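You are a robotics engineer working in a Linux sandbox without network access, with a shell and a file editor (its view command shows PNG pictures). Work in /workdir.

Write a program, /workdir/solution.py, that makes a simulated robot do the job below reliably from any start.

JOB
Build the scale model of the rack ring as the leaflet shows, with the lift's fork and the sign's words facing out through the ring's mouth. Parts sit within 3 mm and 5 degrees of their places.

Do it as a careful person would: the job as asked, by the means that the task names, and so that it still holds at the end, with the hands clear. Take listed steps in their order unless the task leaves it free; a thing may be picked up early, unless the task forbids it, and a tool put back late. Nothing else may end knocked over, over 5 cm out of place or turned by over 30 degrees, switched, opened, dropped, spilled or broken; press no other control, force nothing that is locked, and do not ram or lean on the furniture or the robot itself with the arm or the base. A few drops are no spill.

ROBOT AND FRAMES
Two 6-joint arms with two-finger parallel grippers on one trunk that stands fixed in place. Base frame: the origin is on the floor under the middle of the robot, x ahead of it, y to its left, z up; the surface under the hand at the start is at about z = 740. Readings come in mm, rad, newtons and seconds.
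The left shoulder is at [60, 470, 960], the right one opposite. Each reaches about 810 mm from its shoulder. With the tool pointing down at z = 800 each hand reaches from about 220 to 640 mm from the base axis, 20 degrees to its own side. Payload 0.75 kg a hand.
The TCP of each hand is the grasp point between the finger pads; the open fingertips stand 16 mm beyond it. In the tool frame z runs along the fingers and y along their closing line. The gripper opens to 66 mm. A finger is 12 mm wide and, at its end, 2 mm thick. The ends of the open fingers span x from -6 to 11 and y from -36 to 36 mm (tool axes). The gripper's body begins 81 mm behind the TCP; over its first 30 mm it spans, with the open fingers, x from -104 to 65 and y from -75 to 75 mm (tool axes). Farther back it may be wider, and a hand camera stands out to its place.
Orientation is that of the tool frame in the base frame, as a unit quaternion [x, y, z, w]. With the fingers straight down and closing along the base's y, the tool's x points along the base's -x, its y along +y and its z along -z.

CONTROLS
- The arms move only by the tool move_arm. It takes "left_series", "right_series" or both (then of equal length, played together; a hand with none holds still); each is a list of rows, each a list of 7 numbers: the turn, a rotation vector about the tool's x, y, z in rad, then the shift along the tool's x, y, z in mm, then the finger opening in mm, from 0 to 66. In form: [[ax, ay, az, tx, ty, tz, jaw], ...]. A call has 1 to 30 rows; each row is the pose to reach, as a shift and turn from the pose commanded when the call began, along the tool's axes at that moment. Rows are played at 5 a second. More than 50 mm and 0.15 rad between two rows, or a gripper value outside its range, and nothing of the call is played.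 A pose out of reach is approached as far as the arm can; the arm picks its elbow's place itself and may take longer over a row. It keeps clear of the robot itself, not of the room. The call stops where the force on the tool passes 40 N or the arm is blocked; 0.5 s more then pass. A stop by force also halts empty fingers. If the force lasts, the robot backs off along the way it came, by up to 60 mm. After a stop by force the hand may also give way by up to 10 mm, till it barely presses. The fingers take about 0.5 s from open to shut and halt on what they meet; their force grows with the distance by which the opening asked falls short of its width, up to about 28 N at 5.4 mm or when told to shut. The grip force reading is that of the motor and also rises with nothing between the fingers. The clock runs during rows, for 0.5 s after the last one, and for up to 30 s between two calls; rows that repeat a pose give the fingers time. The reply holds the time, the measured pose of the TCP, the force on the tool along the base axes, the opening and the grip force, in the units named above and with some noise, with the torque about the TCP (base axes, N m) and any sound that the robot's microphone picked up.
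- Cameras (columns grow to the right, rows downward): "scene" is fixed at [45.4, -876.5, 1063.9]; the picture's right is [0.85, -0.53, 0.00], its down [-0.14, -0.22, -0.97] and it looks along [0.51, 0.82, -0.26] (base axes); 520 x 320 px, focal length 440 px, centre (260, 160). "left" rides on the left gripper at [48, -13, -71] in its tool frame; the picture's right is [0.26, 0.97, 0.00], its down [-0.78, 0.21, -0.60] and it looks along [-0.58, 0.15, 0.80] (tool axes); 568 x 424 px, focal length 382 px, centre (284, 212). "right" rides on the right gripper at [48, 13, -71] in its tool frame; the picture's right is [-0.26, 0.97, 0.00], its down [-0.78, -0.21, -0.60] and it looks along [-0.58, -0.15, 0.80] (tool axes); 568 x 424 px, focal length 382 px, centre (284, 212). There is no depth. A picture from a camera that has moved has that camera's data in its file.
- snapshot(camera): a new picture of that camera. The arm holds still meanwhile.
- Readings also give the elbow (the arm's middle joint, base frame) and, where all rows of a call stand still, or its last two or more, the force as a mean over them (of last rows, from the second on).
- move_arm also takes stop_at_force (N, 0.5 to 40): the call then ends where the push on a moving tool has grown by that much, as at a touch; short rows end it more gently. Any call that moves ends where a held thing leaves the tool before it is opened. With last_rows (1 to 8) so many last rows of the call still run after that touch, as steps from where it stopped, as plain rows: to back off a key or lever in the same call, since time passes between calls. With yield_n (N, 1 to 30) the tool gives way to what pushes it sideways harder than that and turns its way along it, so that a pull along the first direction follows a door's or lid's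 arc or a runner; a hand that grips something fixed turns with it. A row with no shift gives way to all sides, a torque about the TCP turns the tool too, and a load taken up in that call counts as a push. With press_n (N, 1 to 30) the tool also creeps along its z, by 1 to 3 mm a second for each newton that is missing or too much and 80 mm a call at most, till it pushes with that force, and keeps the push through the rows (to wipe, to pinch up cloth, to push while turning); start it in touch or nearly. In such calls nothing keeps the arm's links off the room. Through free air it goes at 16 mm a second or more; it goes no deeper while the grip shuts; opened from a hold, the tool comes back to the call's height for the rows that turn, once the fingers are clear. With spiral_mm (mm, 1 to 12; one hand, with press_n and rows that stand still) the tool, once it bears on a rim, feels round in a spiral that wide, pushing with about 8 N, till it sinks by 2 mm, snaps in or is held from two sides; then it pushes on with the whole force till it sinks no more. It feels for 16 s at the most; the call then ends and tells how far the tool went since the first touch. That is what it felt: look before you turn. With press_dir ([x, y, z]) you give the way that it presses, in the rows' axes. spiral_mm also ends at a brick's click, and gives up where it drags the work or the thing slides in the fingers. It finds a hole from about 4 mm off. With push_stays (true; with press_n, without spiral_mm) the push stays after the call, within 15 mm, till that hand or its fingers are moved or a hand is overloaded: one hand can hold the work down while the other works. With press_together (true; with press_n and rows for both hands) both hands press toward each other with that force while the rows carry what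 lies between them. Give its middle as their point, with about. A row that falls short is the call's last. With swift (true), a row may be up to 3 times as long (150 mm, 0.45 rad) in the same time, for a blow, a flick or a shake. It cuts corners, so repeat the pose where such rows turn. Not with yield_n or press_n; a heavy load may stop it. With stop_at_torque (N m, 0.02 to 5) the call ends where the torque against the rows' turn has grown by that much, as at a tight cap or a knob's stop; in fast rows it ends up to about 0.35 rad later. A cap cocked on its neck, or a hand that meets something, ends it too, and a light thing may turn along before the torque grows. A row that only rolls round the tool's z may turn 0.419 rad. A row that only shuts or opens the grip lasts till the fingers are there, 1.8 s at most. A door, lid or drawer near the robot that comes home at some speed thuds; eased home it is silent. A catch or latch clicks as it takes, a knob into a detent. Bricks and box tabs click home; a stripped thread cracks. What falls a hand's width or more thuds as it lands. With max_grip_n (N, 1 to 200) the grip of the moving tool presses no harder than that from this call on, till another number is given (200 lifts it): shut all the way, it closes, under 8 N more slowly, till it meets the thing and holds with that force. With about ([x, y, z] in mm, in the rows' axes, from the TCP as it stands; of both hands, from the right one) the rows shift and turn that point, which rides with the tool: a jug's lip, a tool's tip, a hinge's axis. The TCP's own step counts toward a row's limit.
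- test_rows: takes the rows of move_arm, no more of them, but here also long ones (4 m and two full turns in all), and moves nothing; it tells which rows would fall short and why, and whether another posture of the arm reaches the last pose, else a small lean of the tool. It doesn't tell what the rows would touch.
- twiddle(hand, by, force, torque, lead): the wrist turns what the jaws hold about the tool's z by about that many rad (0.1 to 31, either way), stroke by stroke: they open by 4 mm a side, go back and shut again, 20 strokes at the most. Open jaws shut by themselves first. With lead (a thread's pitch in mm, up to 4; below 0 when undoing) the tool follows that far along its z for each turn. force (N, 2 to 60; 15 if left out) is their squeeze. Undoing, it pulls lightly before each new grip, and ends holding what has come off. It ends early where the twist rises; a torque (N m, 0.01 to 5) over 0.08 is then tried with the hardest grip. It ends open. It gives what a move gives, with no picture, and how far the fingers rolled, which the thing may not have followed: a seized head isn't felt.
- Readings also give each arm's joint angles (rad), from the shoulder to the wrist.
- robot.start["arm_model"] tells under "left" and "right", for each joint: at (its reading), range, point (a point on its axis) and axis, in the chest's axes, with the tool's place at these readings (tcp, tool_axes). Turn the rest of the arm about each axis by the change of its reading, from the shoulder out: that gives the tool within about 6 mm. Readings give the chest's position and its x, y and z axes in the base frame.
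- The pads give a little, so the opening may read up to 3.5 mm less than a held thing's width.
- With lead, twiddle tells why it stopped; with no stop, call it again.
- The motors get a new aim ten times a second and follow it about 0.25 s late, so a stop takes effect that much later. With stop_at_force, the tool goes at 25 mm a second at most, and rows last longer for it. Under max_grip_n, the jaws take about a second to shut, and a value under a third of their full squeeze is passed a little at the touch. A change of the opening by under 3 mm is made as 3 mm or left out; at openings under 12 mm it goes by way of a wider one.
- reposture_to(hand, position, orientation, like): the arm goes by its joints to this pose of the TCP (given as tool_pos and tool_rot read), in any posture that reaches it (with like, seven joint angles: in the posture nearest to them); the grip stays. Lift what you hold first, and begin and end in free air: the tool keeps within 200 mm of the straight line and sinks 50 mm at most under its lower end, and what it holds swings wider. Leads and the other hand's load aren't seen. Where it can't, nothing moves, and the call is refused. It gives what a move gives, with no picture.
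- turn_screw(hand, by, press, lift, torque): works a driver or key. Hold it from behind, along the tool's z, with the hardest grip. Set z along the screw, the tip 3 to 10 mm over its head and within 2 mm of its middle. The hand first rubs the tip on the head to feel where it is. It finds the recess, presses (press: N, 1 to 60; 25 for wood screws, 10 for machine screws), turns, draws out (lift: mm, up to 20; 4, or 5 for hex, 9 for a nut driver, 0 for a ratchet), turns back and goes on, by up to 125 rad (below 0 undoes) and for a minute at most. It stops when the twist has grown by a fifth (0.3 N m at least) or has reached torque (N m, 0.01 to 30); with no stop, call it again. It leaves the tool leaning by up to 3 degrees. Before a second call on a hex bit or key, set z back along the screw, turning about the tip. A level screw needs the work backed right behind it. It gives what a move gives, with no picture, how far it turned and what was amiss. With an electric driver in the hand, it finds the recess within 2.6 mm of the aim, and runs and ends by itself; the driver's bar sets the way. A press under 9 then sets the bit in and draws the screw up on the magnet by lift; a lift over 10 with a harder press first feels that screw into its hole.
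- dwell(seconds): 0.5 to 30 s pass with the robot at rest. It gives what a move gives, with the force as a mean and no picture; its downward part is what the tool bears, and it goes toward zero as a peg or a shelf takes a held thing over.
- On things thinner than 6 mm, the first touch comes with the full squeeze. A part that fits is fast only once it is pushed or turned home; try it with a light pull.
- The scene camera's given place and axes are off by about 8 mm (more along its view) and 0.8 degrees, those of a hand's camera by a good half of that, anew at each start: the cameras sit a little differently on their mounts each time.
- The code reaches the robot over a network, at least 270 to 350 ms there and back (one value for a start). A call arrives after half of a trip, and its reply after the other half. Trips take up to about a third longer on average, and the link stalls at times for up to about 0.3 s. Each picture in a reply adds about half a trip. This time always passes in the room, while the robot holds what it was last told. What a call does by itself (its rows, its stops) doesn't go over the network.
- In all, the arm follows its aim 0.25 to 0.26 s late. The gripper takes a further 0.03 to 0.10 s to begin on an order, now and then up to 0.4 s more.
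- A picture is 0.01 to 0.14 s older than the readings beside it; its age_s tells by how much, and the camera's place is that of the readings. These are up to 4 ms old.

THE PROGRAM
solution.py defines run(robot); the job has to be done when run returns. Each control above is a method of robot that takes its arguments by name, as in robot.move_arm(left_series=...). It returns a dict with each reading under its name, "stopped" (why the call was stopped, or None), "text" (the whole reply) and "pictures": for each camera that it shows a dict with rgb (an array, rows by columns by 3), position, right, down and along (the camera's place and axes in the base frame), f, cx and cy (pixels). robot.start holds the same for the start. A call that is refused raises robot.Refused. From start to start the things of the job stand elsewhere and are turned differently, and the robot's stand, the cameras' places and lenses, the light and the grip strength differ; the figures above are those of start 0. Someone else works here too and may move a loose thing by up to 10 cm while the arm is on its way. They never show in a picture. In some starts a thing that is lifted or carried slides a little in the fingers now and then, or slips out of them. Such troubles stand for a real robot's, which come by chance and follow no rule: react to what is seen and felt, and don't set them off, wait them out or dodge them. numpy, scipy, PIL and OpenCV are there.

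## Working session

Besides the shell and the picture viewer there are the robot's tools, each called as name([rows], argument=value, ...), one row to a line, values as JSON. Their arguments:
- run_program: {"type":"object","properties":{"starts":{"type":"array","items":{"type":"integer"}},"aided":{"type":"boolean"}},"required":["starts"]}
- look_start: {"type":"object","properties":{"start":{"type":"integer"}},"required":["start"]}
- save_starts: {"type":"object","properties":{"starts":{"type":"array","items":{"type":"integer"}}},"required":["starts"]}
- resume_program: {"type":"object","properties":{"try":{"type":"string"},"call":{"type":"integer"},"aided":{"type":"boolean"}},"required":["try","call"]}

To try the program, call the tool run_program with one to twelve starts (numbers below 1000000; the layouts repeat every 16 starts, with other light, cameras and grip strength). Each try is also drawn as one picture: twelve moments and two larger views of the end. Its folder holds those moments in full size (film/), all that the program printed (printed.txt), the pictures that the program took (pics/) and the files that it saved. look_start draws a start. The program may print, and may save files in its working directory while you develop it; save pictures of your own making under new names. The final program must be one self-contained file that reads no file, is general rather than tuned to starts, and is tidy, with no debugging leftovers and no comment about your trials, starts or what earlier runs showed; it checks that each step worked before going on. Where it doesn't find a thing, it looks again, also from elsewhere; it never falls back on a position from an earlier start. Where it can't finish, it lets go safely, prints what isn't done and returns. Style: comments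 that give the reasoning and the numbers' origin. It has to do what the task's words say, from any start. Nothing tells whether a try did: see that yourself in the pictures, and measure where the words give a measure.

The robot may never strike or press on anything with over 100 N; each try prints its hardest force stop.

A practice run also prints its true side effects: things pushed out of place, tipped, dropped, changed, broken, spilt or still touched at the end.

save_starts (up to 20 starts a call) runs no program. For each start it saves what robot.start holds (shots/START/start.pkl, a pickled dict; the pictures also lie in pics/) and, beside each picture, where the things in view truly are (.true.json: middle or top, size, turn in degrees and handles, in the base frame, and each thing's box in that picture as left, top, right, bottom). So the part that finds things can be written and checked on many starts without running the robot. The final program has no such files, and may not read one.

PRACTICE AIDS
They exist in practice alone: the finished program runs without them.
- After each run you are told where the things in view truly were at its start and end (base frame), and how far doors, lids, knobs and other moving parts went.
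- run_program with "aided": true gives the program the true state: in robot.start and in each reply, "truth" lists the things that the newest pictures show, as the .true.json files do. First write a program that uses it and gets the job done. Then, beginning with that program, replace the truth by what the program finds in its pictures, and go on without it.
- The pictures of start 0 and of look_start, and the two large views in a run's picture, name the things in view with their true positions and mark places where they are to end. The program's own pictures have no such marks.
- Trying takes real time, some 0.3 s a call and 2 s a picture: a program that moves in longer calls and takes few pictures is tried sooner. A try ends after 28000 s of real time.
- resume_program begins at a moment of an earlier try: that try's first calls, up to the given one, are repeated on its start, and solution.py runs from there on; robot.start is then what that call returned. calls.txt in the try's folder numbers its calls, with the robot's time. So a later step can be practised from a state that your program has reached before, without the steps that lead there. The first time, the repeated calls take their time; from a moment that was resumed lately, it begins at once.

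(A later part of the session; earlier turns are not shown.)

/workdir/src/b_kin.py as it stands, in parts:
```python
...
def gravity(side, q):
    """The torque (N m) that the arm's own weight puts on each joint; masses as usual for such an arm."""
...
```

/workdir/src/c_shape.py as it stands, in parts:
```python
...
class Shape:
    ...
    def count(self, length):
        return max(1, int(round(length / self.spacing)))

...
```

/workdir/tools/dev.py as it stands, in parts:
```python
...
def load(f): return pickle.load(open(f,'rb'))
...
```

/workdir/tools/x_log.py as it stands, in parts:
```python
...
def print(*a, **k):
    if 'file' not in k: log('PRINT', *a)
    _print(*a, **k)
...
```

```bash
cd /workdir && cat src/j_look.py
```

```text
# ======================================================================================
# Looking: what the pictures tell about the arms and the things
# ======================================================================================

# Spreads for Vars: three turns (degrees) and three shifts (mm).
UNCALIBRATED = (4, 4, 4, 15, 15, 15)  # a camera, by the task's figures
CALIBRATED = (0.2, 0.2, 0.2, 0.9, 0.9, 0.9)  # a tool, by the scatter that the calibration leaves
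MOUNTED = (0.6, 0.6, 0.6, 6, 6, 8)  # a camera on its hand, by the task's figures
REMOTE = (0.35, 0.35, 0.35, 1.6, 1.6, 1.6)  # one tool against the other
SURVEYED = (0.3, 0.3, 0.7, 2.5, 2.5, 0.9)  # the board, against a calibrated tool
RELEASED = (1, 1, 2, 1.5, 1.5, 2)  # a part that may or may not sit in its place
# A load, in the tool's axes. The fingers leave it free to slide and to swing about y; as they close it may also twist.
HELD = (0.5, 6, 0.8, 3, 0.4, 3)
GRIPPED = (2, 6, 2, 3, 0.7, 3)
SLIPPED = (2, 18, 2, 6, 0.7, 6)
TABLE_AREA = (200, 850, -660, 660)  # all that the arms can reach


def standing(thing):
    """The spreads for a thing on a level top; the smaller it is, the less sure is its yaw."""
    return 0.3, 0.3, 900 / thing.shape.radius, 5, 5, 0.9


def released(part):
    return np.maximum(part.slop, RELEASED)


class View:
    """A hand camera's picture, with how both arms stood when it was taken."""

    def __init__(self, arms, arm, picture):
        self.arm, self.picture = arm, picture
        self.reads, self.widths = {a: a.read for a in arms}, {a: a.width for a in arms}

    def tool(self, arm):
        return arm.tool(self.reads[arm])

    def camera(self):
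        return self.tool(self.arm) @ self.arm.mount

    def hand(self, arm, chain):
        """The shapes of a hand that can show in the picture, its tool being placed by this chain."""
        fingers = [(shape, chain + [Var(shift(Y * sign * self.widths[arm] / 2))]) for sign, shape in FINGERS.items()]
        return fingers if arm is self.arm else fingers + [(PALMS[arm.side], chain)]

    def past_fingers(self):
        """The pixels that the camera's own fingers leave free."""
        free = np.ones(self.picture.size[::-1], np.uint8)
        for shape, chain in self.hand(self.arm, [Var(inv(self.arm.mount))]):
            for solid in shape.solids[:2]:
                corners = self.picture.project(carry(product(chain), solid.corners))
                cv2.fillConvexPoly(free, cv2.convexHull(corners.astype(np.int32)), 0)
        return cv2.erode(free, np.ones((7, 7))) > 0

    def shows(self, P, cameras, steepness, distance=1000):
        """Which points such a picture shows from each camera pose, seen at least so steeply from above."""
        rays, uv = P - cameras[..., None, :3, 3], self.picture.project(carry(inv(cameras), P))
        u, v = np.moveaxis(uv.clip(0, self.picture.size - 1).astype(int), -1, 0)
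        near = norm(rays) < np.minimum(distance, -rays[..., 2] / np.sin(steepness))
        return self.picture.inside(uv) & self.past_fingers()[v, u] & near


class Scene:
    """The bench as chains of Vars; doubts gives the spreads of the things that a fit may move.

    The worker's present pose is taken as exact, so that things are found where that arm will meet them."""

    def __init__(self, bench, doubts, worker=None):
        self.worker, self.tools, self.chains = worker, {}, {}
        self.holders = {arm.load: arm for arm in bench.arms if arm.load}
        for thing in bench.known():
            doubt = doubts.get(thing)
            if thing in self.holders:
                hold = self.holders[thing].hold
                pivot = pose(hold[:3, :3], PINCH)
                self.chains[thing] = [Var(pivot, doubt), Var(inv(pivot) @ hold)]
            elif thing.base:
                self.chains[thing] = self.chains[thing.base] + [Var(thing.seat, doubt)]
                if thing in bench.filled.values():
                    self.chains[thing][-1].prior = inv(seat_of(thing.base.place)) @ seat_of(thing.place)
            else:
                self.chains[thing] = [Var(thing.T, doubt)]
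                self.chains[thing][0].prior = flat(*thing.T[:2, 3], thing.floor, yaw_of(thing.T))

    def tool(self, view, arm):
        key = arm, view.reads[arm].tobytes()
        if key not in self.tools:
            exact = arm is self.worker and np.abs(view.reads[arm] - arm.read).max() < 0.002
            self.tools[key] = Var(view.tool(arm), None if exact else CALIBRATED if self.worker in (arm, None) else REMOTE)
        return self.tools[key]

    def chain(self, thing, view):
        return ([self.tool(view, self.holders[thing])] if thing in self.holders else []) + self.chains[thing]

    def sights(self, views, things):
        """A Sight of each of the things in each view that shows any of it."""
        sights = []
        for view in views:
            camera = [self.tool(view, view.arm), Var(view.arm.mount)]
            hands = [(*part, 0.8) for arm in view.reads for part in view.hand(arm, [self.tool(view, arm)])]
            for thing in things:
                others = [(other.shape, self.chain(other, view), -0.3) for other in self.chains if other is not thing]
                sight = Sight(view.picture, camera, thing.shape, self.chain(thing, view), hands + others)
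                sight.choose()
                sight.view, sight.thing = view, thing
                sights += [sight] * bool(sight.weight.sum() > 2)
        return sights

    def own_var(self, thing):
        return self.chains[thing][0 if thing in self.holders else -1]

    def keep(self):
        """Take the fitted poses as the true ones."""
        for thing, chain in self.chains.items():
            if thing in self.holders:
                self.holders[thing].hold = product(chain)
                thing.T = self.holders[thing].tool() @ product(chain)
            else:
                thing.move_to(product(chain))


class Lookout(Bench):
    def look(self, arm):
        reply = self.robot.dwell(seconds=0.5)  # a resting arm still creeps a little, so both are read anew
        for either in self.arms:
            either.note(reply)
        return View(self.arms, arm, Picture(self.robot.snapshot(camera=arm.side)["pictures"][arm.side]))

    def look_from(self, arm, Q, cost=0):
        """A view from the cheapest of these postures, the way there counted in; in a list, which may be empty."""
        for q in Q[np.argsort(cost + np.abs(Q - arm.posture()).max(1))[:4]]:
            try:
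                self.travel(arm, q, OPEN)
            except NoWay:
                continue
            return [self.look(arm)]
        return []

    def peek(self, arm, target, distance, steepness=(50, 90)):
        return self.look_from(arm, self.viewpoints(arm, np.asarray(target, float), distance, steepness))

    def measure(self, views, doubts, worker):
        """Refine the poses of these things. Returns those that the pictures speak against; then nothing is changed."""
        fits = []
        for rank, reaches in itertools.product(range(3), ((5, 3, 2), (18, 11, 6, 3, 2))):
            scene = Scene(self, doubts, worker)
            sights = scene.sights(views, doubts)
            for thing in doubts:
                own = [s for s in sights if s.thing is thing and s.view.arm is worker]
                if own:
                    jog(scene.own_var(thing), own, rank)
            for view in (view for view in views if view.arm is not worker):
                for camera in aim_search([s for s in sights if s.view is view], 0.02, 0.006, most=1):
                    scene.tool(view, view.arm).T = camera @ inv(view.arm.mount)
            if sights:
                fit(sights, reaches)
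            seen = {thing: support([s for s in sights if s.thing is thing]) for thing in doubts}
            shares = {thing: share for thing, (due, share) in seen.items() if due > 12 or len(doubts) == 1}
            fits.append((sum(shares.values()) - 0.01 * len(fits), [thing for thing in shares if shares[thing] < 0.5], scene))
            if min(shares.values(), default=1) > 0.68:  # a true fit finds 65 to 90 % of the edges
                break
        _, amiss, scene = max(fits, key=lambda result: result[0])
        if not amiss:
            scene.keep()
        return amiss

    # ---- Calibration: the readings are off by a constant angle in each joint, and the board shows by how much

    def find_board(self):
        for (x, y), arm in itertools.product(((450, 0), (350, 150), (350, -150), (550, 200), (550, -200)), self.arms):
            for view in self.peek(arm, (x, y, TABLE), (380, 460)):
                chart = Chart([view], TABLE_AREA, 5.0)
                for T, quarter in itertools.product(chart.candidates(self.board.shape, 1, TABLE, 2), (0, 2, 1, 3)):
                    self.board.T = T @ turn(Z * quarter * np.pi / 2)  # its square outline fits four ways
                    if self.take_bearing(view):
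                        return
                self.board.T = None
        raise Trouble("the board wasn't found")

    def take_bearing(self, view):
        """Find the camera's pose over the board from the picture alone, and calibrate with it."""
        best = None
        camera = Var(view.camera(), UNCALIBRATED)
        fingers = [(*part, 1.5) for part in view.hand(view.arm, [camera, Var(inv(view.arm.mount))])]
        sight = Sight(view.picture, [camera], self.board.shape, [Var(self.board.T)], fingers)
        for camera.T in aim_search([sight], 0.16, 0.1, blur=4.0):
            covariance = fit([sight], (14, 8, 4, 2))
            due, share = support([sight])
            if due > 100 and share > 0.6 and colour_match([sight], 0) > 0.6 and (best is None or share > best[0]):
                best = share, inv(self.board.T) @ camera.T, covariance
        if best:
            self.bearings.append((view, *best[1:]))
            self.fit_arms()
        return best is not None

    def fit_mount(self, arm, views):
        """The camera's place on the hand, from the fingers' edges."""
        camera = Var(arm.given_mount, MOUNTED)
        sights = [Sight(view.picture, [camera], shape, chain) for view in views for shape, chain in view.hand(arm, [])]
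        moves = shift(grid(within(18, 1.2), within(15, 1.2), within(24, 2)))
        camera.T = inv(moves[scan(sights[:4], moves, 4.0).argmax()]) @ camera.T
        covariance = fit(sights, (10, 6, 3, 2))
        arm.mount, self.mounts[arm] = camera.T, (camera.T, whitener(covariance, 0.1, 0.15))

    def fit_arms(self):
        """Least squares for the board's place and, per arm, its offsets, its tilt and its camera's mount."""
        views, cameras, covariances = zip(*self.bearings)
        weights = np.array([whitener(covariance, 0.03, 0.2) for covariance in covariances])
        reads, cameras = np.array([view.reads[view.arm] for view in views]), np.array(cameras)

        def residuals(x):
            self.board.T, parts = flat(*x[:2], TABLE, x[2]), []
            for arm, values in zip(self.arms, x[3:].reshape(2, -1)):
                mount, weight = self.mounts[arm]
                arm.offset, arm.tilt, arm.mount = values[:6], values[6:8], nudged(mount, values[8:])
                own = np.array([view.arm is arm for view in views])
                if own.any():
                    misses = gap(self.board.T @ cameras[own], arm.tool(reads[own]) @ arm.mount)
                    parts.append((weights[own] @ misses[..., None]).ravel())
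                parts += [values[:8] / DEG / [1, 0.7, 0.7, 3, 2, 3, 0.4, 0.4], weight @ values[8:]]
            return np.concatenate(parts)

        x = np.r_[self.board.T[:2, 3], yaw_of(self.board.T), *(np.r_[a.offset, a.tilt, np.zeros(6)] for a in self.arms)]
        for loss in ("linear", "soft_l1"):
            x = least_squares(residuals, x, x_scale="jac", loss=loss, f_scale=2, max_nfev=30).x
        residuals(x)

    def calibrate(self):
        """Seven bearings per arm, from postures as unlike as possible, bring the tools to within about 1 mm."""
        self.bearings, self.mounts = [], {}
        for arm in self.arms:
            self.fit_mount(arm, [View(self.arms, arm, arm.lens)])
            arm.rest()
        self.park(self.arms[1])
        self.find_board()
        for arm in self.arms:
            self.park(self.other(arm))
            tried = [arm.posture()]
            for _ in range(14):
                Q = self.viewpoints(arm, self.board.T[:3, 3], (240, 360), (35, 90))
                novelty = norm((Q[:, None] - tried) * [2, 2, 2, 1, 1.5, 0.5]).min(1)
                for view in self.look_from(arm, Q, -4 * novelty):
                    tried.append(arm.posture())
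                    self.take_bearing(view)
                views = [view for view, *_ in self.bearings if view.arm is arm]
                if len(views) == 7:
                    break
            if len(views) < 4:
                raise Trouble(f"the {arm.side} arm couldn't be calibrated")
            self.fit_mount(arm, views)
            self.fit_arms()
        return [view for view, *_ in self.bearings]

    # ---- Finding things

    def rate(self, thing, T, views, reaches=(5, 3, 2)):
        """Fit a standing thing from a guess. Returns how well the pictures bear it out (0 to 1), and its pose."""
        thing.T = T
        scene = Scene(self, {thing: standing(thing)})
        sights = sorted(scene.sights(views, [thing]), key=lambda s: -s.weight.sum())[:6]
        thing.T = None
        if not sights:
            return 0.0, T
        fit(sights, reaches)
        due, share = support(sights)
        return share * due / (due + 5) * min(1.0, 0.1 + 1.5 * colour_match(sights)), product(scene.chains[thing])

    def search(self, things, views, area=TABLE_AREA):
        """Look for these things, standing anywhere in the area; those that aren't found are left without a pose."""
        chart = Chart(views, area, 1.5)
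        for thing in things:
            thing.T = None
        for thing in things:
            rated = [(0.0, None)]
            for T in chart.candidates(thing.outline, thing.turns, thing.floor, 14):
                middle = carry(T, thing.shape.centre)
                if all(other.shape.distance(carry(inv(other.T), middle)) > 6 for other in self.known()):
                    rated.append(self.rate(thing, T, views))
                if rated[-1][0] > 0.62:
                    break
            score, T = max(rated, key=lambda result: result[0])
            thing.T = T if score > 0.58 else None

    def find_leaflet(self):
        """It only has to be kept clear of. Its outline is searched for behind the board, facing the robot."""
        leaflet, middle, views = self.things["leaflet"], flat(800, 0, TABLE, -90 * DEG), []
        moves = changes(grid([0], [0], within(30, 2), within(300, 15), within(160, 6), [0]))
        behind = carry(inv(middle @ moves) @ self.board.T, self.board.shape.corners[:4])[..., 1].max(1) < -105
        moves = moves[behind]
        for arm in self.arms[::-1] * 3:
            views += self.peek(arm, (760, self.board.T[1, 3] + 0.15 * SHOULDER[arm.side][1], 800), (360, 480), (25, 55))
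            sights = [Sight(view.picture, [Var(view.camera())], leaflet.shape, [Var(middle)]) for view in views]
            score, leaflet.T = max((self.rate(leaflet, middle @ moves[k], views, (10, 6, 3))
                                    for k in np.argsort(-scan(sights, moves, 4.0, -300))[:12]), key=lambda result: result[0])
            if score > 0.65 and len(views) > 1:
                break

    def find_in_holder(self, views):
        """The mast and the sign stand in their holder."""
        for name, y in (("mast", 0), ("sign", HOLDER_SIGN_AT)):
            thing = self.things[name]
            if thing.T is None and self.things["holder"].T is not None:
                thing.floor = TABLE + HOLDER_PLATE
                score, T = self.rate(thing, self.things["holder"].T @ shift(0, y, HOLDER_PLATE), views)
                thing.T = T if score > 0.4 else None

    def read_sign(self):
        """Look which face has the words, and turn the sign's pose round if need be. True if it was right."""
        sign = self.things["sign"]
        for arm in [arm for arm in self.arms if not arm.load] * 3:
            Q = self.viewpoints(arm, carry(sign.T, sign.shape.centre), (140, 280), (15, 55))
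            square_on = np.abs((forward(arm.side, Q) @ arm.mount)[:, :3, 2] @ sign.T[:3, 1])
            for view in self.look_from(arm, Q[square_on > 0.45], -3 * square_on[square_on > 0.45]):
                if self.measure([view], {sign: RELEASED}, arm):
                    continue
                for sight in Scene(self, {}).sights([view], [sign]):
                    M, picture = sight.relative(), view.picture
                    eye = inv(M)[:3, 3]
                    P = grid(within(32, 1), [1.62 * np.sign(eye[1])], np.arange(11, 23, 2))
                    uv = picture.project(carry(M, P))
                    at = tuple(np.rint(uv[sight.unhidden(eye, P, np.flatnonzero(picture.inside(uv)))]).astype(int).T[::-1])
                    if len(at[0]) > len(P) / 2:
                        # Over the letters brightness changes by 0.07 to 0.2 of itself per pixel, on the back by under 0.02.
                        change = np.median(np.hypot(picture.gx, picture.gy)[at][:, 0]) - picture.grain
                        right = (change > 0.04 * np.percentile(picture.rgb[at].mean(1), 85)) == (eye[1] < 0)
                        if not right:
                            sign.move_to(sign.T @ turn(Z * np.pi))
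                        return right
        raise Trouble("the sign couldn't be read")

    def survey(self):
        views = self.calibrate()
        self.find_leaflet()
        held = [self.things["mast"], self.things["sign"]]
        for count in (5, 3, 3, 3):
            self.sweep(views, TABLE_AREA, count)
            self.search([thing for thing in self.things.values() if thing.T is None and thing not in held], views)
            self.find_in_holder(views)
            if len(self.known()) == len(self.things):
                break
        else:
            raise Trouble("not found: " + ", ".join(name for name, thing in self.things.items() if thing.T is None))
        self.unseen, self.bearings = [], []
        # The table's edges aren't known, but it is there between the things that stand on it.
        self.table_top = ConvexHull(np.vstack([carry(thing.T, thing.dots)[:, :2] for thing in self.known()])).equations

    def sweep(self, views, area, count):
        """Add so many views per free arm, each aimed to cover the most of what has been seen the least."""
        cells = grid(np.arange(*area[:2], 30), np.arange(*area[2:], 30), [TABLE + 20])
        for arm in self.arms[::-1]:
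            near = norm(cells[:, :2] - SHOULDER[arm.side][:2]) < 760
            if arm.load or not near.any():
                continue
            self.park(self.other(arm))
            own = View(self.arms, arm, arm.lens)
            own.widths[arm] = OPEN
            for _ in range(count):
                seen = sum(view.shows(cells, view.camera(), 35 * DEG, 500) * (1 if view.arm is arm else 0.7) for view in views)
                Q = self.viewpoints(arm, self.rng.choice(cells, 4000), (290, 400), (45, 90), most=300)
                gain = own.shows(cells, forward(arm.side, Q) @ arm.mount, 35 * DEG, 500) @ (near * 0.35 ** seen)
                views += self.look_from(arm, Q, -8 * gain / (gain.max(initial=0) + 1e-9))


def whitener(covariance, degrees, mm):
    """The matrix that turns a pose's error into standard deviations, with a floor under the covariance."""
    return np.linalg.cholesky(np.linalg.inv(covariance + np.diag(np.repeat([degrees * DEG, mm], 3) ** 2))).T
```

```bash
cd /workdir && cat > /tmp/t21.py <<'E'
import pickle,glob,sys
for r in sys.argv[1:]:
    fs=sorted(glob.glob(f'runs/{r}/m_*.pkl')); last=None; out=[]
    for f in fs:
        d=pickle.load(open(f,'rb')); tr={t['name']:t for t in d['truth']}
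        fl=d['state']['filled']
        if 'mast' in fl and 'model lift mast' in tr:
            s=(min(len(fl),6),)+tuple(tr[k]['tilt'] if k in tr and p in fl else '-' for k,p in (('model pedestal','pedestal'),('model lift mast','mast'),('model lift fork','fork'),('model bin','bin')))
            if s!=last and s.count('-')<=5-min(len(fl),5): out.append(s); last=s
    print(r,out)
E
python /tmp/t21.py 026_start{3,4,6,13} 028_start{13,0,1,2,5,7}; sed -n 1,191p src/d_parts.py | grep -n -A22 -E "^def (pedestal|mast|fork|bin)_shape" | cut -c1-170 | head -90; grep -nE "^[A-Z_, ]+ = " src/d_parts.py
```

```text
026_start3 [(3, 0, 0, '-', '-'), (4, 0, 3, 5, '-'), (5, 0, 3, 5, 5), (6, 0, 3, 5, 5)]
026_start4 [(3, 0, 0, '-', '-'), (4, 0, 3, 5, '-'), (5, 0, 3, 5, 5), (6, 0, 3, 5, 5)]
026_start6 [(3, 0, 0, '-', '-'), (4, 0, 3, 5, '-'), (5, 0, 3, 5, 5), (6, 0, 3, 5, 5)]
026_start13 [(3, 0, 0, '-', '-'), (4, 0, 3, 5, '-'), (5, 0, 3, 5, 5), (6, 0, 3, 5, 5)]
028_start13 [(3, 0, 0, '-', '-'), (4, 0, 2, 5, '-'), (4, 0, 3, 5, '-'), (5, 0, 3, 5, 5), (6, 0, 3, 5, 5)]
028_start0 [(3, 0, 0, '-', '-'), (4, 0, 3, 5, '-'), (5, 0, 3, 5, 5), (6, 0, 3, 5, 5)]
028_start1 [(3, 0, 0, '-', '-'), (4, 0, 3, 5, '-'), (5, 0, 3, 5, 5), (6, 0, 3, 5, 5)]
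028_start2 [(3, 0, 0, '-', '-'), (4, 0, 3, 5, '-'), (5, 0, 3, 5, 5), (6, 0, 3, 5, 5)]
028_start5 [(3, 0, 0, '-', '-'), (4, 0, 3, 5, '-'), (5, 0, 3, 5, 5), (6, 0, 3, 5, 5)]
028_start7 [(3, 0, 0, '-', '-'), (4, 0, 3, 5, '-'), (5, 0, 3, 5, 5), (6, 0, 3, 5, 5)]
65:def pedestal_shape():
66-    s = Shape(1.2)
67-    s.prism(circle(21), 0, 2.8, (0.3, 0, 1))
68-    s.prism(circle(14.9), 2.8, 26.1, (0.3, 1, 1), rounded=True)
69-    s.loop(at_height(square(12.25), 26.1))
70-    s.patch("pale", at_height(circle(11.5, 8), 26.1))
71-    return s.done()
72-
73-
74:def mast_shape():
75-    s = Shape(1.2)
76-    s.prism(square(8.2), 0, 3, (0.5, 0.5, 0.5), top=square(12.2))
77-    s.prism(square(12.2), 3, 34.5, (0, 1, 0))
78-    s.prism(square(18.05), 34.5, 37.8, (1, 0.5, 1))
79-    s.prism(square(12.2), 37.8, 85, (0.5, 1, 1))
80-    s.prism(square(12.2), 85, 88, (0, 0.3, 0.7), top=square(8.2))
81-    return s.done()
82-
83-
84:def fork_shape():
85-    s = Shape(1.2)
86-    s.prism(square(19.8) + [0, SLEEVE_AT], 0, 18, (0.6, 1, 1))
87-    s.loop(at_height(square(12.5) + [0, SLEEVE_AT], 18))
88-    s.prism(rect(-13, 13, 4, 12.1), 0, 2.8, (0.5, 0, 1))
89-    s.prism(rect(-13, 13, -32, 4), 0, 7.55, (0.6, 0.6, 1))
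90-    s.loop(at_height(rect(-10.75, 10.75, -29.75, 1.75), 7.55))
91-    s.patch("orange", grid((-5, 5), (-22, -14, -6), [7.6]))
92-    return s.done()
93-
94-
95:def bin_shape():
96-    s = Shape(1.2)
97-    s.prism(rect(-8.5, 8.5, -13.6, 13.6), 0, 16.4, top=rect(-9.95, 9.95, -15, 15), rounded=True)
98-    s.loop(at_height(rect(-8.4, 8.4, -13.45, 13.45), 16.4), 0.5)
99-    s.patch("blue", grid((-5, 5), (-9, 0, 9), [16.5]))
100-    return s.done()
101-
102-
103-def beam_shape():
104-    s = Shape(2.0)
105-    s.prism(rect(-75.5, 75.5, -11.05, 11.05), 0, 8.9, (0.6, 0.6, 1))
106-    s.loop(at_height(rect(-40.85, 40.85, -1.87, 1.87), 8.9))
107-    s.spacing = 1.0
108-    for x in (-67.55, 67.55):
109-        s.loop(at_height(circle(2.78, 12) + [x, 0], 8.9))
110-    s.patch("pale", grid((-55, -25, 25, 55), (-6.5, 6.5), [8.9]))
111-    return s.done()
112-
113-
114-def sign_shape():
115-    """The words are on the -y face."""
116-    s = Shape(1.5)
117-    s.prism(rect(-40, 40, -1.6, 1.6), 0, 31.8)
6:DECK = 12.0  # the board's top above the table
7:FIELDS = {"green": -30, "right": 30, "back": 90, "left": 150, "red": 210}  # degrees round the stud
8:PEG_RADIUS, PIN_RADIUS = 119.45, 105.2  # of the circles that pegs and top pins stand on
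9:PEGS = np.vstack([arc(PEG_RADIUS, a - 10, a + 10, 1) for a in FIELDS.values()])
10:RACK_RADIUS, RACK_HEIGHT = 100.7, 108.0  # ring's centre to a section's origin; top of its caps
11:BAYS, BAY_IN, BAY_OUT = (-20, 0, 20), 93.0, 117.4
12:SOCKET_DEPTH, COLLAR_TOP, SLEEVE_AT, TRAY_AT, TRAY_FLOOR, SLOT_DEPTH = 15.0, 38.0, 22.1, -14.0, 3.0, 6.8
13:HOLDER_PLATE, HOLDER_SIGN_AT = 4.0, 62.0
144:PINCH = np.array([3.5, 0, 11.0])  # middle of the patch where the fingertips bear on a thing
188:FINGERS = {sign: finger_shape(sign) for sign in (1, -1)}
189:PALMS = {side: palm_shape(side) for side in SHOULDER}
```

```bash
cd /workdir && awk '/ADVANCE tie beam/{c++} c>=1&&c<=2' runs/028_start7/log.txt | cut -c1-190 | head -70
```

```text
[1049 1572s] ======== ADVANCE tie beam
[1049 1572s] PICK tie beam right cost 0.6 lean 30 at [ 479.51 -413.32  739.2 ] spot None
[1050 1578s]   travel right to [ 462.01 -380.81  800.97] miss [-0.09 -0.19 -0.29  1.12  1.74 -1.66] width 33.6
[1052 1579s] m115  tie beam 230/0.87 [ 0.33 -0.2  -0.02 -0.41  0.61 -1.01]
[1053 1581s]   glide miss [-0.1  -0.05  0.02  0.3   0.48 -1.14]
[1055 1583s] m116  tie beam 183/0.86 [ 0.39 -0.18 -0.    0.18  0.4   0.04]
[1056 1585s]   glide miss [-0.26 -0.22  0.09  2.46  0.5   0.16]
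[1057 1586s]   glide miss [-0.24 -0.31 -0.16  1.6  -0.09 -0.27]
[1058 1587s]    slide [-0. -0. -2.] -> [-0.09  0.04 -1.83] F [0.5, 1.7, 3.0] z 762.0
[1058 1587s]   poised [ 0.22 -0.01 -0.07  0.81  1.29  7.9 ]
[1059 1588s]     creep [-1.48 -1.64 -1.  ] -> [-2.14 -0.9  -1.78] F [1.5, 0.1, 1.2] [ 0.01 -0.    0.3   0.49 -0.98  6.12]
[1060 1589s]     creep [4.8 1.8 0. ] -> [ 1.04  0.15 -2.04] F [-4.2, -0.7, 2.2] [-0.23  0.12 -0.02  0.88 -0.09  4.06]
[1061 1590s]     creep [-4.36  3.88 -4.08] -> [ 0.24  0.9  -2.01] F [0.7, -0.1, 1.9] [ 0.08 -0.03 -0.35  0.24  0.57  2.07]
[1062 1591s]     creep [-1.2  -0.28 -2.4 ] -> [-0.24  0.21 -0.88] F [-0.3, 0.3, 3.9] [ 0.14 -0.14 -0.22 -0.05  0.5   1.21]
[1063 1592s]     creep [ 0.44  0.16 -0.76] -> [ 0.    0.03 -0.08] F [-0.7, 0.6, 4.7] [ 0.1  -0.19 -0.08 -0.06  0.54  1.14]
[1064 1593s]     creep [ 0.44  0.16 -0.76] -> [ 0.09 -0.09  0.01] F [-2.1, -0.4, 7.1] [ 0.07 -0.25 -0.01  0.06  0.58  1.16]
[1065 1594s]     creep [ 0.44  0.32 -0.76] -> [-0.03  0.21 -0.25] F [-3.9, 0.2, 10.1] [ 0.06 -0.32  0.02 -0.12  0.67  0.92]
[1066 1596s]     creep [-2.56 -1.2  -0.2 ] -> [-0.    0.07  0.08] F [-0.9, 1.3, 10.1] [ 0.19 -0.53  0.01 -0.15  0.72  1.03]
[1067 1597s]     creep [-1.64 -0.16 -2.84] -> [-0.03 -0.03 -0.12] F [-0.3, 1.1, 13.2] [ 0.33 -0.76  0.12 -0.12  0.72  0.94]
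[1068 1598s]     creep [-0.76 -0.44 -1.04] -> [-0.05 -0.04 -0.04] F [-0.8, 1.9, 14.4] [ 0.38 -0.89  0.19 -0.08  0.67  0.92]
[1068 1598s]   home_in depth 0 False creeps 10 off [ 0.38 -0.89  0.19 -0.08  0.67  0.92]
[1069 1600s]   glide miss [ 0.09 -0.   -0.25  0.1  -0.29 -1.14]
[1069 1600s] PRINT Trouble: the fingers didn't get round the tie beam.
[1069 1600s] ======== ADVANCE tie beam
[1069 1600s] PICK tie beam right cost 1.4 lean 38 at [ 479.28 -412.3   738.24] spot None
[1070 1602s]   travel right to [ 444.85 -353.85  796.76] miss [-0.21 -0.15  0.17  1.    1.04 -0.52] width 33.6
[1072 1603s] m117  tie beam 134/0.87 [-0.52  0.01  0.01  0.18 -0.64  0.49]
[1073 1606s]   glide miss [-0.16 -0.15 -0.08  1.2   0.89  1.57]
[1075 1607s] m118  tie beam 199/0.87 [ 0.06 -0.1  -0.03 -0.17  0.3  -0.35]
[1076 1609s]   glide miss [ 0.14 -0.19 -0.    0.67  0.59  0.74]
[1077 1610s]   glide miss [0.14 0.01 0.31 2.18 0.47 1.28]
[1078 1611s]    slide [-0. -0. -2.] -> [ 0.24  0.17 -2.31] F [-2.3, -2.0, 2.1] z 762.2
[1078 1611s]   poised [0.03 0.15 0.28 0.66 2.47 8.95]
[1079 1612s]     creep [-7.04  0.6  -2.52] -> [-1.05 -0.96 -1.51] F [0.5, 0.8, 1.9] [ 0.66  0.06 -0.2   0.96  1.07  7.45]
[1080 1614s]     creep [-2.4  -0.16 -3.6 ] -> [-2.29 -0.39 -2.24] F [0.9, 0.5, 1.4] [ 0.76 -0.13 -0.45  0.16 -1.13  5.24]
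[1081 1615s]     creep [ 1.64 -3.28 -1.96] -> [ 0.42  0.39 -1.91] F [1.5, 0.1, 2.8] [ 0.88 -0.07  0.03  0.03 -0.48  3.32]
[1082 1616s]     creep [ 3.6   1.48 -0.16] -> [-0.77 -0.38 -2.07] F [-4.6, -2.2, 2.5] [ 0.58 -0.07 -0.19 -0.02 -1.41  1.25]
[1083 1617s]     creep [ 1.2   0.92 -0.2 ] -> [ 0.93  0.16 -0.09] F [-5.2, -1.9, 5.5] [ 0.49 -0.14 -0.32  0.32 -0.55  1.17]
[1084 1618s]     creep [ 0.6   0.44 -1.2 ] -> [ 0.48  0.03 -0.17] F [-7.5, -0.5, 7.6] [ 0.45 -0.23 -0.45  0.54 -0.16  1.01]
[1085 1619s]     creep [ 0.2   0.04 -1.  ] -> [ 0.41  0.22 -0.01] F [-8.2, -0.7, 9.2] [ 0.45 -0.29 -0.46  0.57  0.31  1.01]
[1086 1620s]     creep [-2.08  3.76 -1.04] -> [-0.22  0.01  0.03] F [-5.3, -2.3, 9.5] [ 0.29 -0.49 -0.38  0.47  0.12  1.08]
[1087 1621s]     creep [-0.16  0.44 -1.04] -> [ 0.09  0.26 -0.21] F [-7.4, -2.0, 13.9] [ 0.3  -0.66 -0.32  0.32  0.34  0.89]
[1088 1622s]     creep [-0.44  0.32 -1.32] -> [ 0.08  0.06 -0.03] F [-7.8, -3.0, 15.7] [ 0.33 -0.79 -0.35  0.32  0.44  0.89]
[1089 1623s]     creep [0.28 0.32 3.  ] -> [-0.18 -0.19  0.12] F [-2.9, -2.5, 9.9] [ 0.28 -0.85 -0.41  0.4   0.17  1.02]
[1089 1623s]   home_in depth 0 False creeps 11 off [ 0.28 -0.85 -0.41  0.4   0.17  1.02]
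[1090 1625s]   glide miss [-0.17  0.16 -0.03 -0.21 -0.28 -0.37]
[1090 1625s] PRINT Trouble: the fingers didn't get round the tie beam.
```

```bash
cd /workdir && awk '/ADVANCE bin/{c++} c==1' runs/028_start1/log.txt | cut -c1-190 | head -40; cat src/k_plan.py
```

```text
[312 476s] ======== ADVANCE bin
[312 476s] PICK bin right cost 30.5 lean 45 at [ 671.5  -160.35  738.7 ] spot [ 520. -420.  740.]
[314 487s]   travel right to [ 627.22 -155.27  804.95] miss [-0.06 -0.09 -0.05  0.11 -0.83  1.43] width 41.2
[316 489s] m26  bin 106/0.81 [ 0.2  -0.56  0.96 -0.39  0.82 -0.18]
[317 491s]   glide miss [ 0.21  0.17 -0.01  0.07 -0.99  0.99]
[319 492s] m27  bin 121/0.79 [-0.05 -0.13 -0.05 -0.4  -0.13  0.44]
[320 494s]   glide miss [-0.3   0.13 -0.15 -0.95 -0.52  0.27]
[321 495s]   glide miss [-0.24  0.06  0.07 -0.4  -0.02  0.4 ]
[322 496s]    slide [-0. -0. -2.] -> [ 0.31  0.07 -1.7 ] F [-7.4, -4.1, 3.2] z 773.9
[322 496s]   poised [0.27 0.02 0.05 0.1  0.03 8.7 ]
[323 497s]     creep [ 0.16  0.   -1.96] -> [ 0.93  0.77 -0.25] F [-5.2, -3.2, 2.2] [-0.21  0.06 -0.16 -0.58 -1.04  8.46]
[324 498s]     creep [-2.68 -0.32 -0.4 ] -> [ 0.12  0.54 -0.66] F [3.6, 1.9, 0.3] [-0.66  0.17 -0.24 -0.55 -1.67  7.82]
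[325 499s]     creep [ 2.4  -1.04  6.88] -> [-1.52 -1.23 -1.79] F [1.9, 1.4, -1.9] [-0.16 -0.27 -0.27  0.63  0.04  5.98]
[326 500s]     creep [-1.96 -1.8  -7.4 ] -> [ 0.73 -0.05 -0.48] F [4.3, 3.1, -0.2] [-0.41  0.03 -0.15 -0.13 -0.18  5.53]
[327 501s]     creep [-1.04 -0.76 -5.24] -> [-0.53 -1.73 -3.75] F [3.0, 3.5, -0.1] [-0.57  0.13 -0.19 -0.15  1.61  1.8 ]
[328 502s]     creep [-0.32  9.28  4.36] -> [1.33 0.53 3.99] F [-8.5, -5.1, 2.7] [-0.49  0.03 -0.91 -1.27  0.79  5.77]
[329 503s]     creep [-3.   -0.16 -4.84] -> [0.7  2.03 0.88] F [2.5, 0.8, 1.8] [-0.98  0.45 -0.81 -1.42 -1.45  6.7 ]
[329 503s]   home_in depth 0 False creeps 7 off [-0.98  0.45 -0.81 -1.42 -1.45  6.7 ]
[330 505s]   glide miss [-0.13  0.09 -0.21  0.38 -0.55 -3.82]
[330 505s] PRINT Trouble: the fingers didn't get round the bin.
# ======================================================================================
# Choosing an arm and a grasp, and a spot to change them where no grasp serves from start to finish
# ======================================================================================

LIFT = 45.0
DETOUR = 5.0  # setting a part down and taking it anew costs as much as so much awkwardness
Move = collections.namedtuple("Move", "cost part arm grasp width spot alike", defaults=[None] * 6)


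def cheapest(moves):
    return min(moves, key=lambda move: move.cost, default=Move(np.inf))


def way_down(part, T, seated):
    """The poses that a part passes through on its way down to T, or up from it."""
    offsets = np.vstack([part.entry if seated else Z * LIFT, np.zeros(3)])
    return T[..., None, :, :] @ shift(offsets)


def hand_postures(arm, way, grasps):
    """Postures by stage and grasp: along a part's way down, and with the empty hand backing off from it."""
    tools = way[..., None, :, :] @ grasps
    backed = tools[..., -1:, :, :, :] @ shift(np.outer([0.3, 0.6, 1], -BACK_OFF * Z))[:, None]
    return inverse(arm.side, np.concatenate([tools, backed], -4))


def stretch(Q):
    """Per grasp, the awkwardness of coming near the joints' limits."""
    free = slack(Q).min(-2)
    return np.where(free > -0.02, ((0.25 - free).clip(0) / 0.2) ** 2 + 300 * (0.02 - free).clip(0), np.inf)


class Planner(Lookout):
    def awkwardness(self, part, T, seated, grasps, widths, wanted=None):
        """Per arm and grasp, the cost of holding a part at T; infinite where it can't be done."""
        on_board = seated or T[2, 3] > TABLE + DECK - 3
        near = [thing for thing in self.obstacles(part) if not (on_board and thing is self.board)]
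        way, costs = way_down(part, T, seated), []
        if seated and any(gaps_to(thing.shape, thing.T, carry(way, part.dots), 0).min() < 3 for thing in near if not thing.base):
            return np.full((2, len(grasps)), np.inf)
        for k, arm in enumerate(self.arms):
            Q = hand_postures(arm, way, grasps)
            cost = stretch(Q) + (0 if wanted is None else np.where(np.isfinite(wanted[k]), 0, np.inf))
            for width in np.unique(widths):
                some = np.flatnonzero(np.isfinite(cost) & (widths == width))
                if len(some):
                    postures = Q[:, some].reshape(-1, 6)
                    room, low = (clearance(arm.side, postures, width + SPARE, things, table=table).reshape(len(Q), -1).min(0)
                                 for things, table in ((near, False), ([self.board], True)))
                    cost[some] += np.where((room > 2.5) & (low > 0.8), ((12 - room).clip(0) / 6) ** 2, np.inf)
            costs.append(cost)
        return np.array(costs)

    def spots(self, part):
        """Free places to stand a part on: the table, or the board between its pegs."""
        rows = grid(np.arange(*TABLE_AREA[:2], 20), np.arange(*TABLE_AREA[2:], 20), np.arange(0, 360 / part.turns, 15) * DEG)
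        rows = rows[self.rng.random(len(rows)) < np.where(norm(rows[:, :2] - self.board.T[:2, 3]) < 150, 1, 0.12)]
        T = pose(spin(2, rows[:, 2]), at_height(rows[:, :2], TABLE))
        foot = part.dots[part.dots[:, 2] < 5][::2]
        on_board = np.abs(carry(inv(self.board.T) @ T, 0.6 * foot)[..., :2]).max((1, 2)) < 135
        on_table = (carry(T, foot)[..., :2] @ self.table_top[:, :2].T + self.table_top[:, 2]).max((1, 2)) < 0
        on_table &= gaps_to(self.board.shape, self.board.T, carry(T, foot), 0) > 15
        studs = carry(self.board.T, at_height(np.vstack([PEGS, square(8)]), 1.5))
        on_board &= part.shape.distance(carry(inv(T), studs)).min(1) > 9
        T[on_board, 2, 3] += DECK
        T = T[on_board | on_table]
        for thing in self.obstacles(part, self.board):
            T = T[gaps_to(thing.shape, thing.T, carry(T, part.dots[::2]), 0) > 12]
        return T

    def plan(self, part):
        """The next move toward the part's place: its cost, the arm, the grasp and its width, and where it leads.

        That is a spot or, in the part's own frame, the one of its alike turns that is to lie on its seat."""
        move = self.plan_among(part, part.drawbacks < ASKEW)
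        return move if move.cost < ASKEW else self.plan_among(part, part.drawbacks < np.inf)

    def choices(self, part, allowed):
        """Grasps, their widths and drawbacks, and per arm the cost of beginning with each. A present hold comes first."""
        grasps, widths, drawbacks = part.grasps[allowed], part.widths[allowed], part.drawbacks[allowed]
        holder = self.holder_of(part)
        if not holder:
            return grasps, widths, drawbacks, drawbacks + self.awkwardness(part, part.T, bool(part.base), grasps, widths)
        first = np.full((2, len(grasps) + 1), np.inf)
        first[self.arms.index(holder), 0] = 0
        return np.r_[[inv(holder.hold)], grasps], np.r_[holder.span, widths], np.r_[0, drawbacks], first

    def plan_among(self, part, allowed):
        grasps, widths, drawbacks, first = self.choices(part, allowed)
        seat, turns = self.board.T @ seat_of(part.place), part.alike()
        ends = np.array([self.awkwardness(part, seat @ inv(alike), True, grasps, widths) for alike in turns])
        ends[..., drawbacks >= ASKEW] += ASKEW  # such a hold may yet twist, so it is better changed before fine work
        way, k, g = np.unravel_index((first + ends).argmin(), ends.shape)
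        best = Move((first + ends).min(), part, self.arms[k], grasps[g], widths[g], None, turns[way])
        toll = DETOUR * (1 if part.steady else 6)
        if best.cost > toll + 1:
            last = drawbacks + ends.min(0) + toll
            last[:, :bool(self.holder_of(part))] = np.inf
            best = cheapest([best, *self.detours(part, self.spots(part), grasps, widths, first, last)])
        return best

    def detours(self, part, spots, grasps, widths, first, last):
        """Moves to the spots where one of the first grasps can hand over to one of the last."""
        hope = np.zeros(len(spots))
        for costs in (first, last):
            least = np.full(len(spots), np.inf)
            for arm, cost in zip(self.arms, costs):
                some = np.argsort(cost)[:min(24, np.isfinite(cost).sum())]
                for g in some:
                    Q = hand_postures(arm, way_down(part, spots, False), grasps[g:g + 1])
                    least = np.minimum(least, cost[g] + stretch(Q)[:, 0])
            spots, hope = spots[np.isfinite(least)], (hope + least)[np.isfinite(least)]
        best = np.inf
        for s in np.argsort(hope + self.rng.uniform(0, 1, len(hope)))[:150]:
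            if hope[s] < best - 0.5:
                here = self.awkwardness(part, spots[s], False, grasps, widths, np.minimum(first, last))
                k, g = np.unravel_index((first + here).argmin(), first.shape)
                cost = (first + here).min() + (last + here).min()
                best = min(best, cost)
                yield Move(cost, part, self.arms[k], grasps[g], widths[g], spots[s])

    def aside(self, part, spots):
        """The move that stands a part on one of these spots, where it can be taken again."""
        grasps, widths, drawbacks, first = self.choices(part, part.drawbacks < ASKEW)
        return cheapest(self.detours(part, spots, grasps, widths, first, np.tile(drawbacks, (2, 1))))

    def clearing(self, part):
        """Where a loose part is in this one's way, the move that stands it elsewhere on the table."""
        loose = [thing for thing in self.obstacles(part) if isinstance(thing, Part) and not thing.base and thing.steady]
        for other in loose:
            T, other.T = other.T, None
            move = self.plan(part)
            other.T = T
            if np.isfinite(move.cost):
                poses = np.array([part.T, self.board.T @ seat_of(part.place) if move.spot is None else move.spot])
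                taken = np.vstack([carry(poses, part.dots).reshape(-1, 3), carry(poses[0] @ move.grasp, np.outer(range(-400, 0, 20), Z))])
                spots = self.spots(other)
                yield self.aside(other, spots[(spots[:, 2, 3] == TABLE) & (cKDTree(taken[:, :2]).query(spots[:, :2, 3])[0] > 170)])
```

```bash
cd /workdir && cat src/b_kin.py | sed -n 1,94p && cat > /tmp/t22.py <<'E'
import pickle,glob,sys,numpy as np
exec(open('src/a_geom.py').read()); exec(open('src/b_kin.py').read())
np.set_printoptions(precision=1,suppress=True,linewidth=200)
SAG = np.array([0, 2.7, 2.7, 9, 9, 0]) / 1000
S=pickle.load(open(f'runs/{sys.argv[1]}/sent.pkl','rb'))
a,b=int(sys.argv[2]),int(sys.argv[3]); last={}
for n,side,kind,aim,read,bias,trail,load in S:
    if side in last and a<=n<=b and kind!='look':
        pa,pr=last[side]
        print(n,side[0],kind,'ask',(aim-pa)*1e3,'mv',(read-pr)*1e3,'lag',(read-aim-SAG*gravity(side,read))*1e3,'trail',trail*1e3)
    if aim is not None: last[side]=aim,read
E
python /tmp/t22.py 028_start1 317 330
```

```text
# ======================================================================================
# Kinematics of the arms, for many postures at once (lengths as in robot.start["arm_model"])
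# ======================================================================================

SHOULDER = {"left": np.array([60, 470, 960.0]), "right": np.array([60, -470, 960.0])}
SENSE = {"left": -1, "right": 1}  # the left arm counts its three roll joints the other way
UPPER_ARM, FOREARM, WRIST_TO_TCP = np.array([59.55, 0, 300]), 300.0, 199.7
FLANGE_TO_TOOL = np.array([[0, 0, 1], [0, 1, 0], [-1, 0, 0.0]])
# The joint ranges, drawn in so that sag and offsets never push a command past a limit. Elbow and
# wrist pitch also keep away from the stretched postures, where small tool moves need large turns.
LOW = np.array([-2.9, -1.6, 0.5, -2.85, 0.25, -2.88])
HIGH = np.array([2.9, 1.16, 2.7, 2.85, 2.03, 2.88])


def spin(axis, angle):
    R = np.zeros(np.shape(angle) + (3, 3))
    i, j = (axis + 1) % 3, (axis + 2) % 3
    R[..., axis, axis] = 1
    R[..., i, i] = R[..., j, j] = np.cos(angle)
    R[..., j, i] = np.sin(angle)
    R[..., i, j] = -R[..., j, i]
    return R


def links(side, q):
    """Each joint's axis, a point on it, and the tool's pose."""
    g, q = SENSE[side], np.asarray(q, float)
    base = spin(2, g * q[..., 0])
    upper = base @ spin(1, q[..., 1])
    fore = upper @ spin(1, q[..., 2] - np.pi / 2)
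    rolled = fore @ spin(0, g * q[..., 3])
    hand = rolled @ spin(1, q[..., 4]) @ spin(0, g * q[..., 5])
    elbow = SHOULDER[side] + upper @ UPPER_ARM
    wrist = elbow + FOREARM * fore[..., 0]
    shoulder = np.broadcast_to(SHOULDER[side], elbow.shape)
    axes = [g * base[..., 2], base[..., 1], base[..., 1], g * fore[..., 0], rolled[..., 1], g * hand[..., 0]]
    return (np.stack(axes, -2), np.stack([shoulder, shoulder, elbow, wrist, wrist, wrist], -2),
            pose(hand @ FLANGE_TO_TOOL, wrist + WRIST_TO_TCP * hand[..., 0]))


def forward(side, q):
    return links(side, q)[2]


def jacobian(side, q, point=(0, 0, 0)):
    """The tool's turn, and the shift of a point of it (as in nudged), per rad of each joint."""
    axes, points, T = links(side, q)
    return np.c_[axes, np.cross(axes, carry(T, point) - points)].T


def wrist_of(T):
    return T[..., :3, 3] - WRIST_TO_TCP * T[..., :3, 2]


def inverse(side, T):
    """Joint angles for tool poses, elbow up and wrist not flipped; nan where they are too far."""
    g, w = SENSE[side], wrist_of(T) - SHOULDER[side]
    upper, crook = norm(UPPER_ARM), np.arctan2(UPPER_ARM[0], UPPER_ARM[2])
    bend = (norm(w) ** 2 - upper ** 2 - FOREARM ** 2) / (2 * upper * FOREARM)
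    bend = np.arccos(np.where(np.abs(bend) <= 1, bend, np.nan))
    heading = np.arctan2(w[..., 1], w[..., 0])
    lean = np.arctan2(norm(w[..., :2]), w[..., 2]) - np.arctan2(FOREARM * np.sin(bend), upper + FOREARM * np.cos(bend))
    M = (spin(2, heading) @ spin(1, lean + bend - np.pi / 2)).swapaxes(-1, -2) @ T[..., :3, :3] @ FLANGE_TO_TOOL.T
    return np.stack([g * heading, lean - crook, bend + crook, g * np.arctan2(M[..., 1, 0], -M[..., 2, 0]),
                     np.arccos(M[..., 0, 0].clip(-1, 1)), g * np.arctan2(M[..., 0, 1], M[..., 0, 2])], -1)


def slack(q):
    """How far (rad) postures are from the nearest joint limit; negative beyond it."""
    return np.nan_to_num(np.minimum(q - LOW, HIGH - q).min(-1), nan=-1.0)


def joints_read(side, reply):
    """The joint angles, sharpened by the tool's and elbow's positions, which have finer digits."""
    coarse = np.array(reply[side + "_joint angles"])[[0, 1, 3, 4, 5, 6]]
    axes, points, T = links(side, coarse)
    read = pose(Rotation.from_quat(reply[side + "_tool_rot"]).as_matrix(), reply[side + "_tool_pos"])
    elbow = np.cross(axes, points[2] - points).T * [1, 1, 0, 0, 0, 0]
    A = np.vstack([np.eye(6), jacobian(side, coarse), elbow])
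    b = np.r_[np.zeros(6), gap(read, T), reply[side + "_elbow"] - points[2]]
    noise = np.repeat([4e-4, 4e-4, 8e-4, 0.1, 0.2], 3)
    return coarse + np.linalg.lstsq(A / noise[:, None], b / noise, rcond=None)[0]


def gravity(side, q):
    """The torque (N m) that the arm's own weight puts on each joint; masses as usual for such an arm."""
    axes, points, T = links(side, q)
    shoulder, elbow, wrist = points[1:4]
    weights = [(1, 7.8, 0.3 * shoulder + 0.7 * elbow), (2, 7.2, 0.4 * elbow + 0.6 * wrist),
               (4, 1.2, carry(T, [0, 0, -155])), (5, 5.9, carry(T, [-12, 0, -95]))]
    return sum((np.arange(6) <= last) * (np.cross(at - points, -Z * newtons) * axes).sum(1)
               for last, newtons, at in weights) / 1000


317 r 4 ask [ -29.5   82.  -100.9   19.4  -27.   -57.3] mv [-31.3  80.6 -97.3  21.5 -30.5 -54.2] lag [  3.6 -16.8  14.3   5.1  -2.1  -1. ] trail [  4.9 -10.    6.5   1.    1.8  -3. ]
320 r 3 ask [ -19.6   63.1 -111.1   47.4   23.   -73. ] mv [ -15.3   65.7 -111.9   40.1   26.5  -69.8] lag [  7.3 -14.3  11.9  -2.    0.7   2.1] trail [  3.3 -10.    6.5   1.8   0.7   0.5]
321 r 2 ask [  0.   12.9  -4.6 -13.9 -12.2  19.3] mv [-0.6 13.3 -5.6 -7.1 -9.1  7.1] lag [  6.7 -13.9  10.9   4.8   3.9 -10.1] trail [  5.  -10.    6.5  -1.8   1.8   3. ]
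322 r 1 ask [-0.   4.1 -1.2 -2.8 -2.   3.5] mv [-0.   5.3 -4.6 -1.   0.   1. ] lag [  6.6 -12.8   7.4   6.6   5.9 -12.6] trail [  5.  -10.    6.5   1.8   1.8  -3. ]
323 r creep ask [-0.2  4.6 -2.5 -2.  -1.6  2.5] mv [-0.3  3.9 -6.2  0.1 -2.1  7. ] lag [  6.5 -13.5   3.7   8.7   5.3  -8.1] trail [  5.  -10.    6.5   1.8   1.8  -3. ]
324 r creep ask [  2.2 -10.3  22.7 -13.1  -6.8  17.6] mv [ 0.1  0.3  3.6 -7.3 -7.1 13.9] lag [  4.4  -3.  -15.5  14.6   5.  -11.8] trail [  4.9 -10.    6.5   1.8   1.8  -3. ]
325 r creep ask [ -3.9  -7.6  -9.3  18.1   8.6 -24.7] mv [ -0.3  -0.3   2.5  10.1   5.9 -11.9] lag [ 8.   4.4 -3.7  6.6  2.3  1. ] trail [ 2.8  0.6 -6.5  1.8  1.8 -3. ]
326 r creep ask [ -0.7   3.   20.8 -23.2 -16.2  28.8] mv [ -0.8   0.3   4.4 -12.2  -8.8  12.2] lag [  7.9   1.7 -20.1  17.7   9.7 -15.7] trail [ 5.   7.9  5.2 -1.8 -1.8  3. ]
327 r creep ask [ -0.1   5.2   8.5 -14.1  -8.9  17.5] mv [ -1.9   0.8  13.3 -16.5 -11.7  20.9] lag [  6.   -2.6 -15.3  15.3   7.  -12.3] trail [ 5.   5.2 -6.5  1.8  1.8 -3. ]
328 r creep ask [ 13.7  14.1 -45.2  26.1  29.8 -25.5] mv [  1.6   3.8 -23.7  18.6  23.6 -15.4] lag [ -6.1 -13.    6.2   7.7   0.7  -2.1] trail [  5.  -10.   -6.5   1.8   1.8  -3. ]
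329 r creep ask [  2.8  -1.7  21.2 -20.2 -10.8  26.9] mv [  2.    1.   -0.6 -12.1  -6.8  15.1] lag [ -6.9 -10.4 -15.6  15.8   4.7 -13.9] trail [ -5.  -10.    6.5  -1.8  -1.8   3. ]
330 r 6 ask [  48.3 -210.7  245.8  -64.7    9.3  118.5] mv [  49.7 -182.1  250.7  -78.8   -0.2  130.9] lag [ -5.4  19.7 -10.3   1.6  -4.1  -1.5] trail [-5.  -7.3 -6.5  1.8  1.8 -3. ]
```

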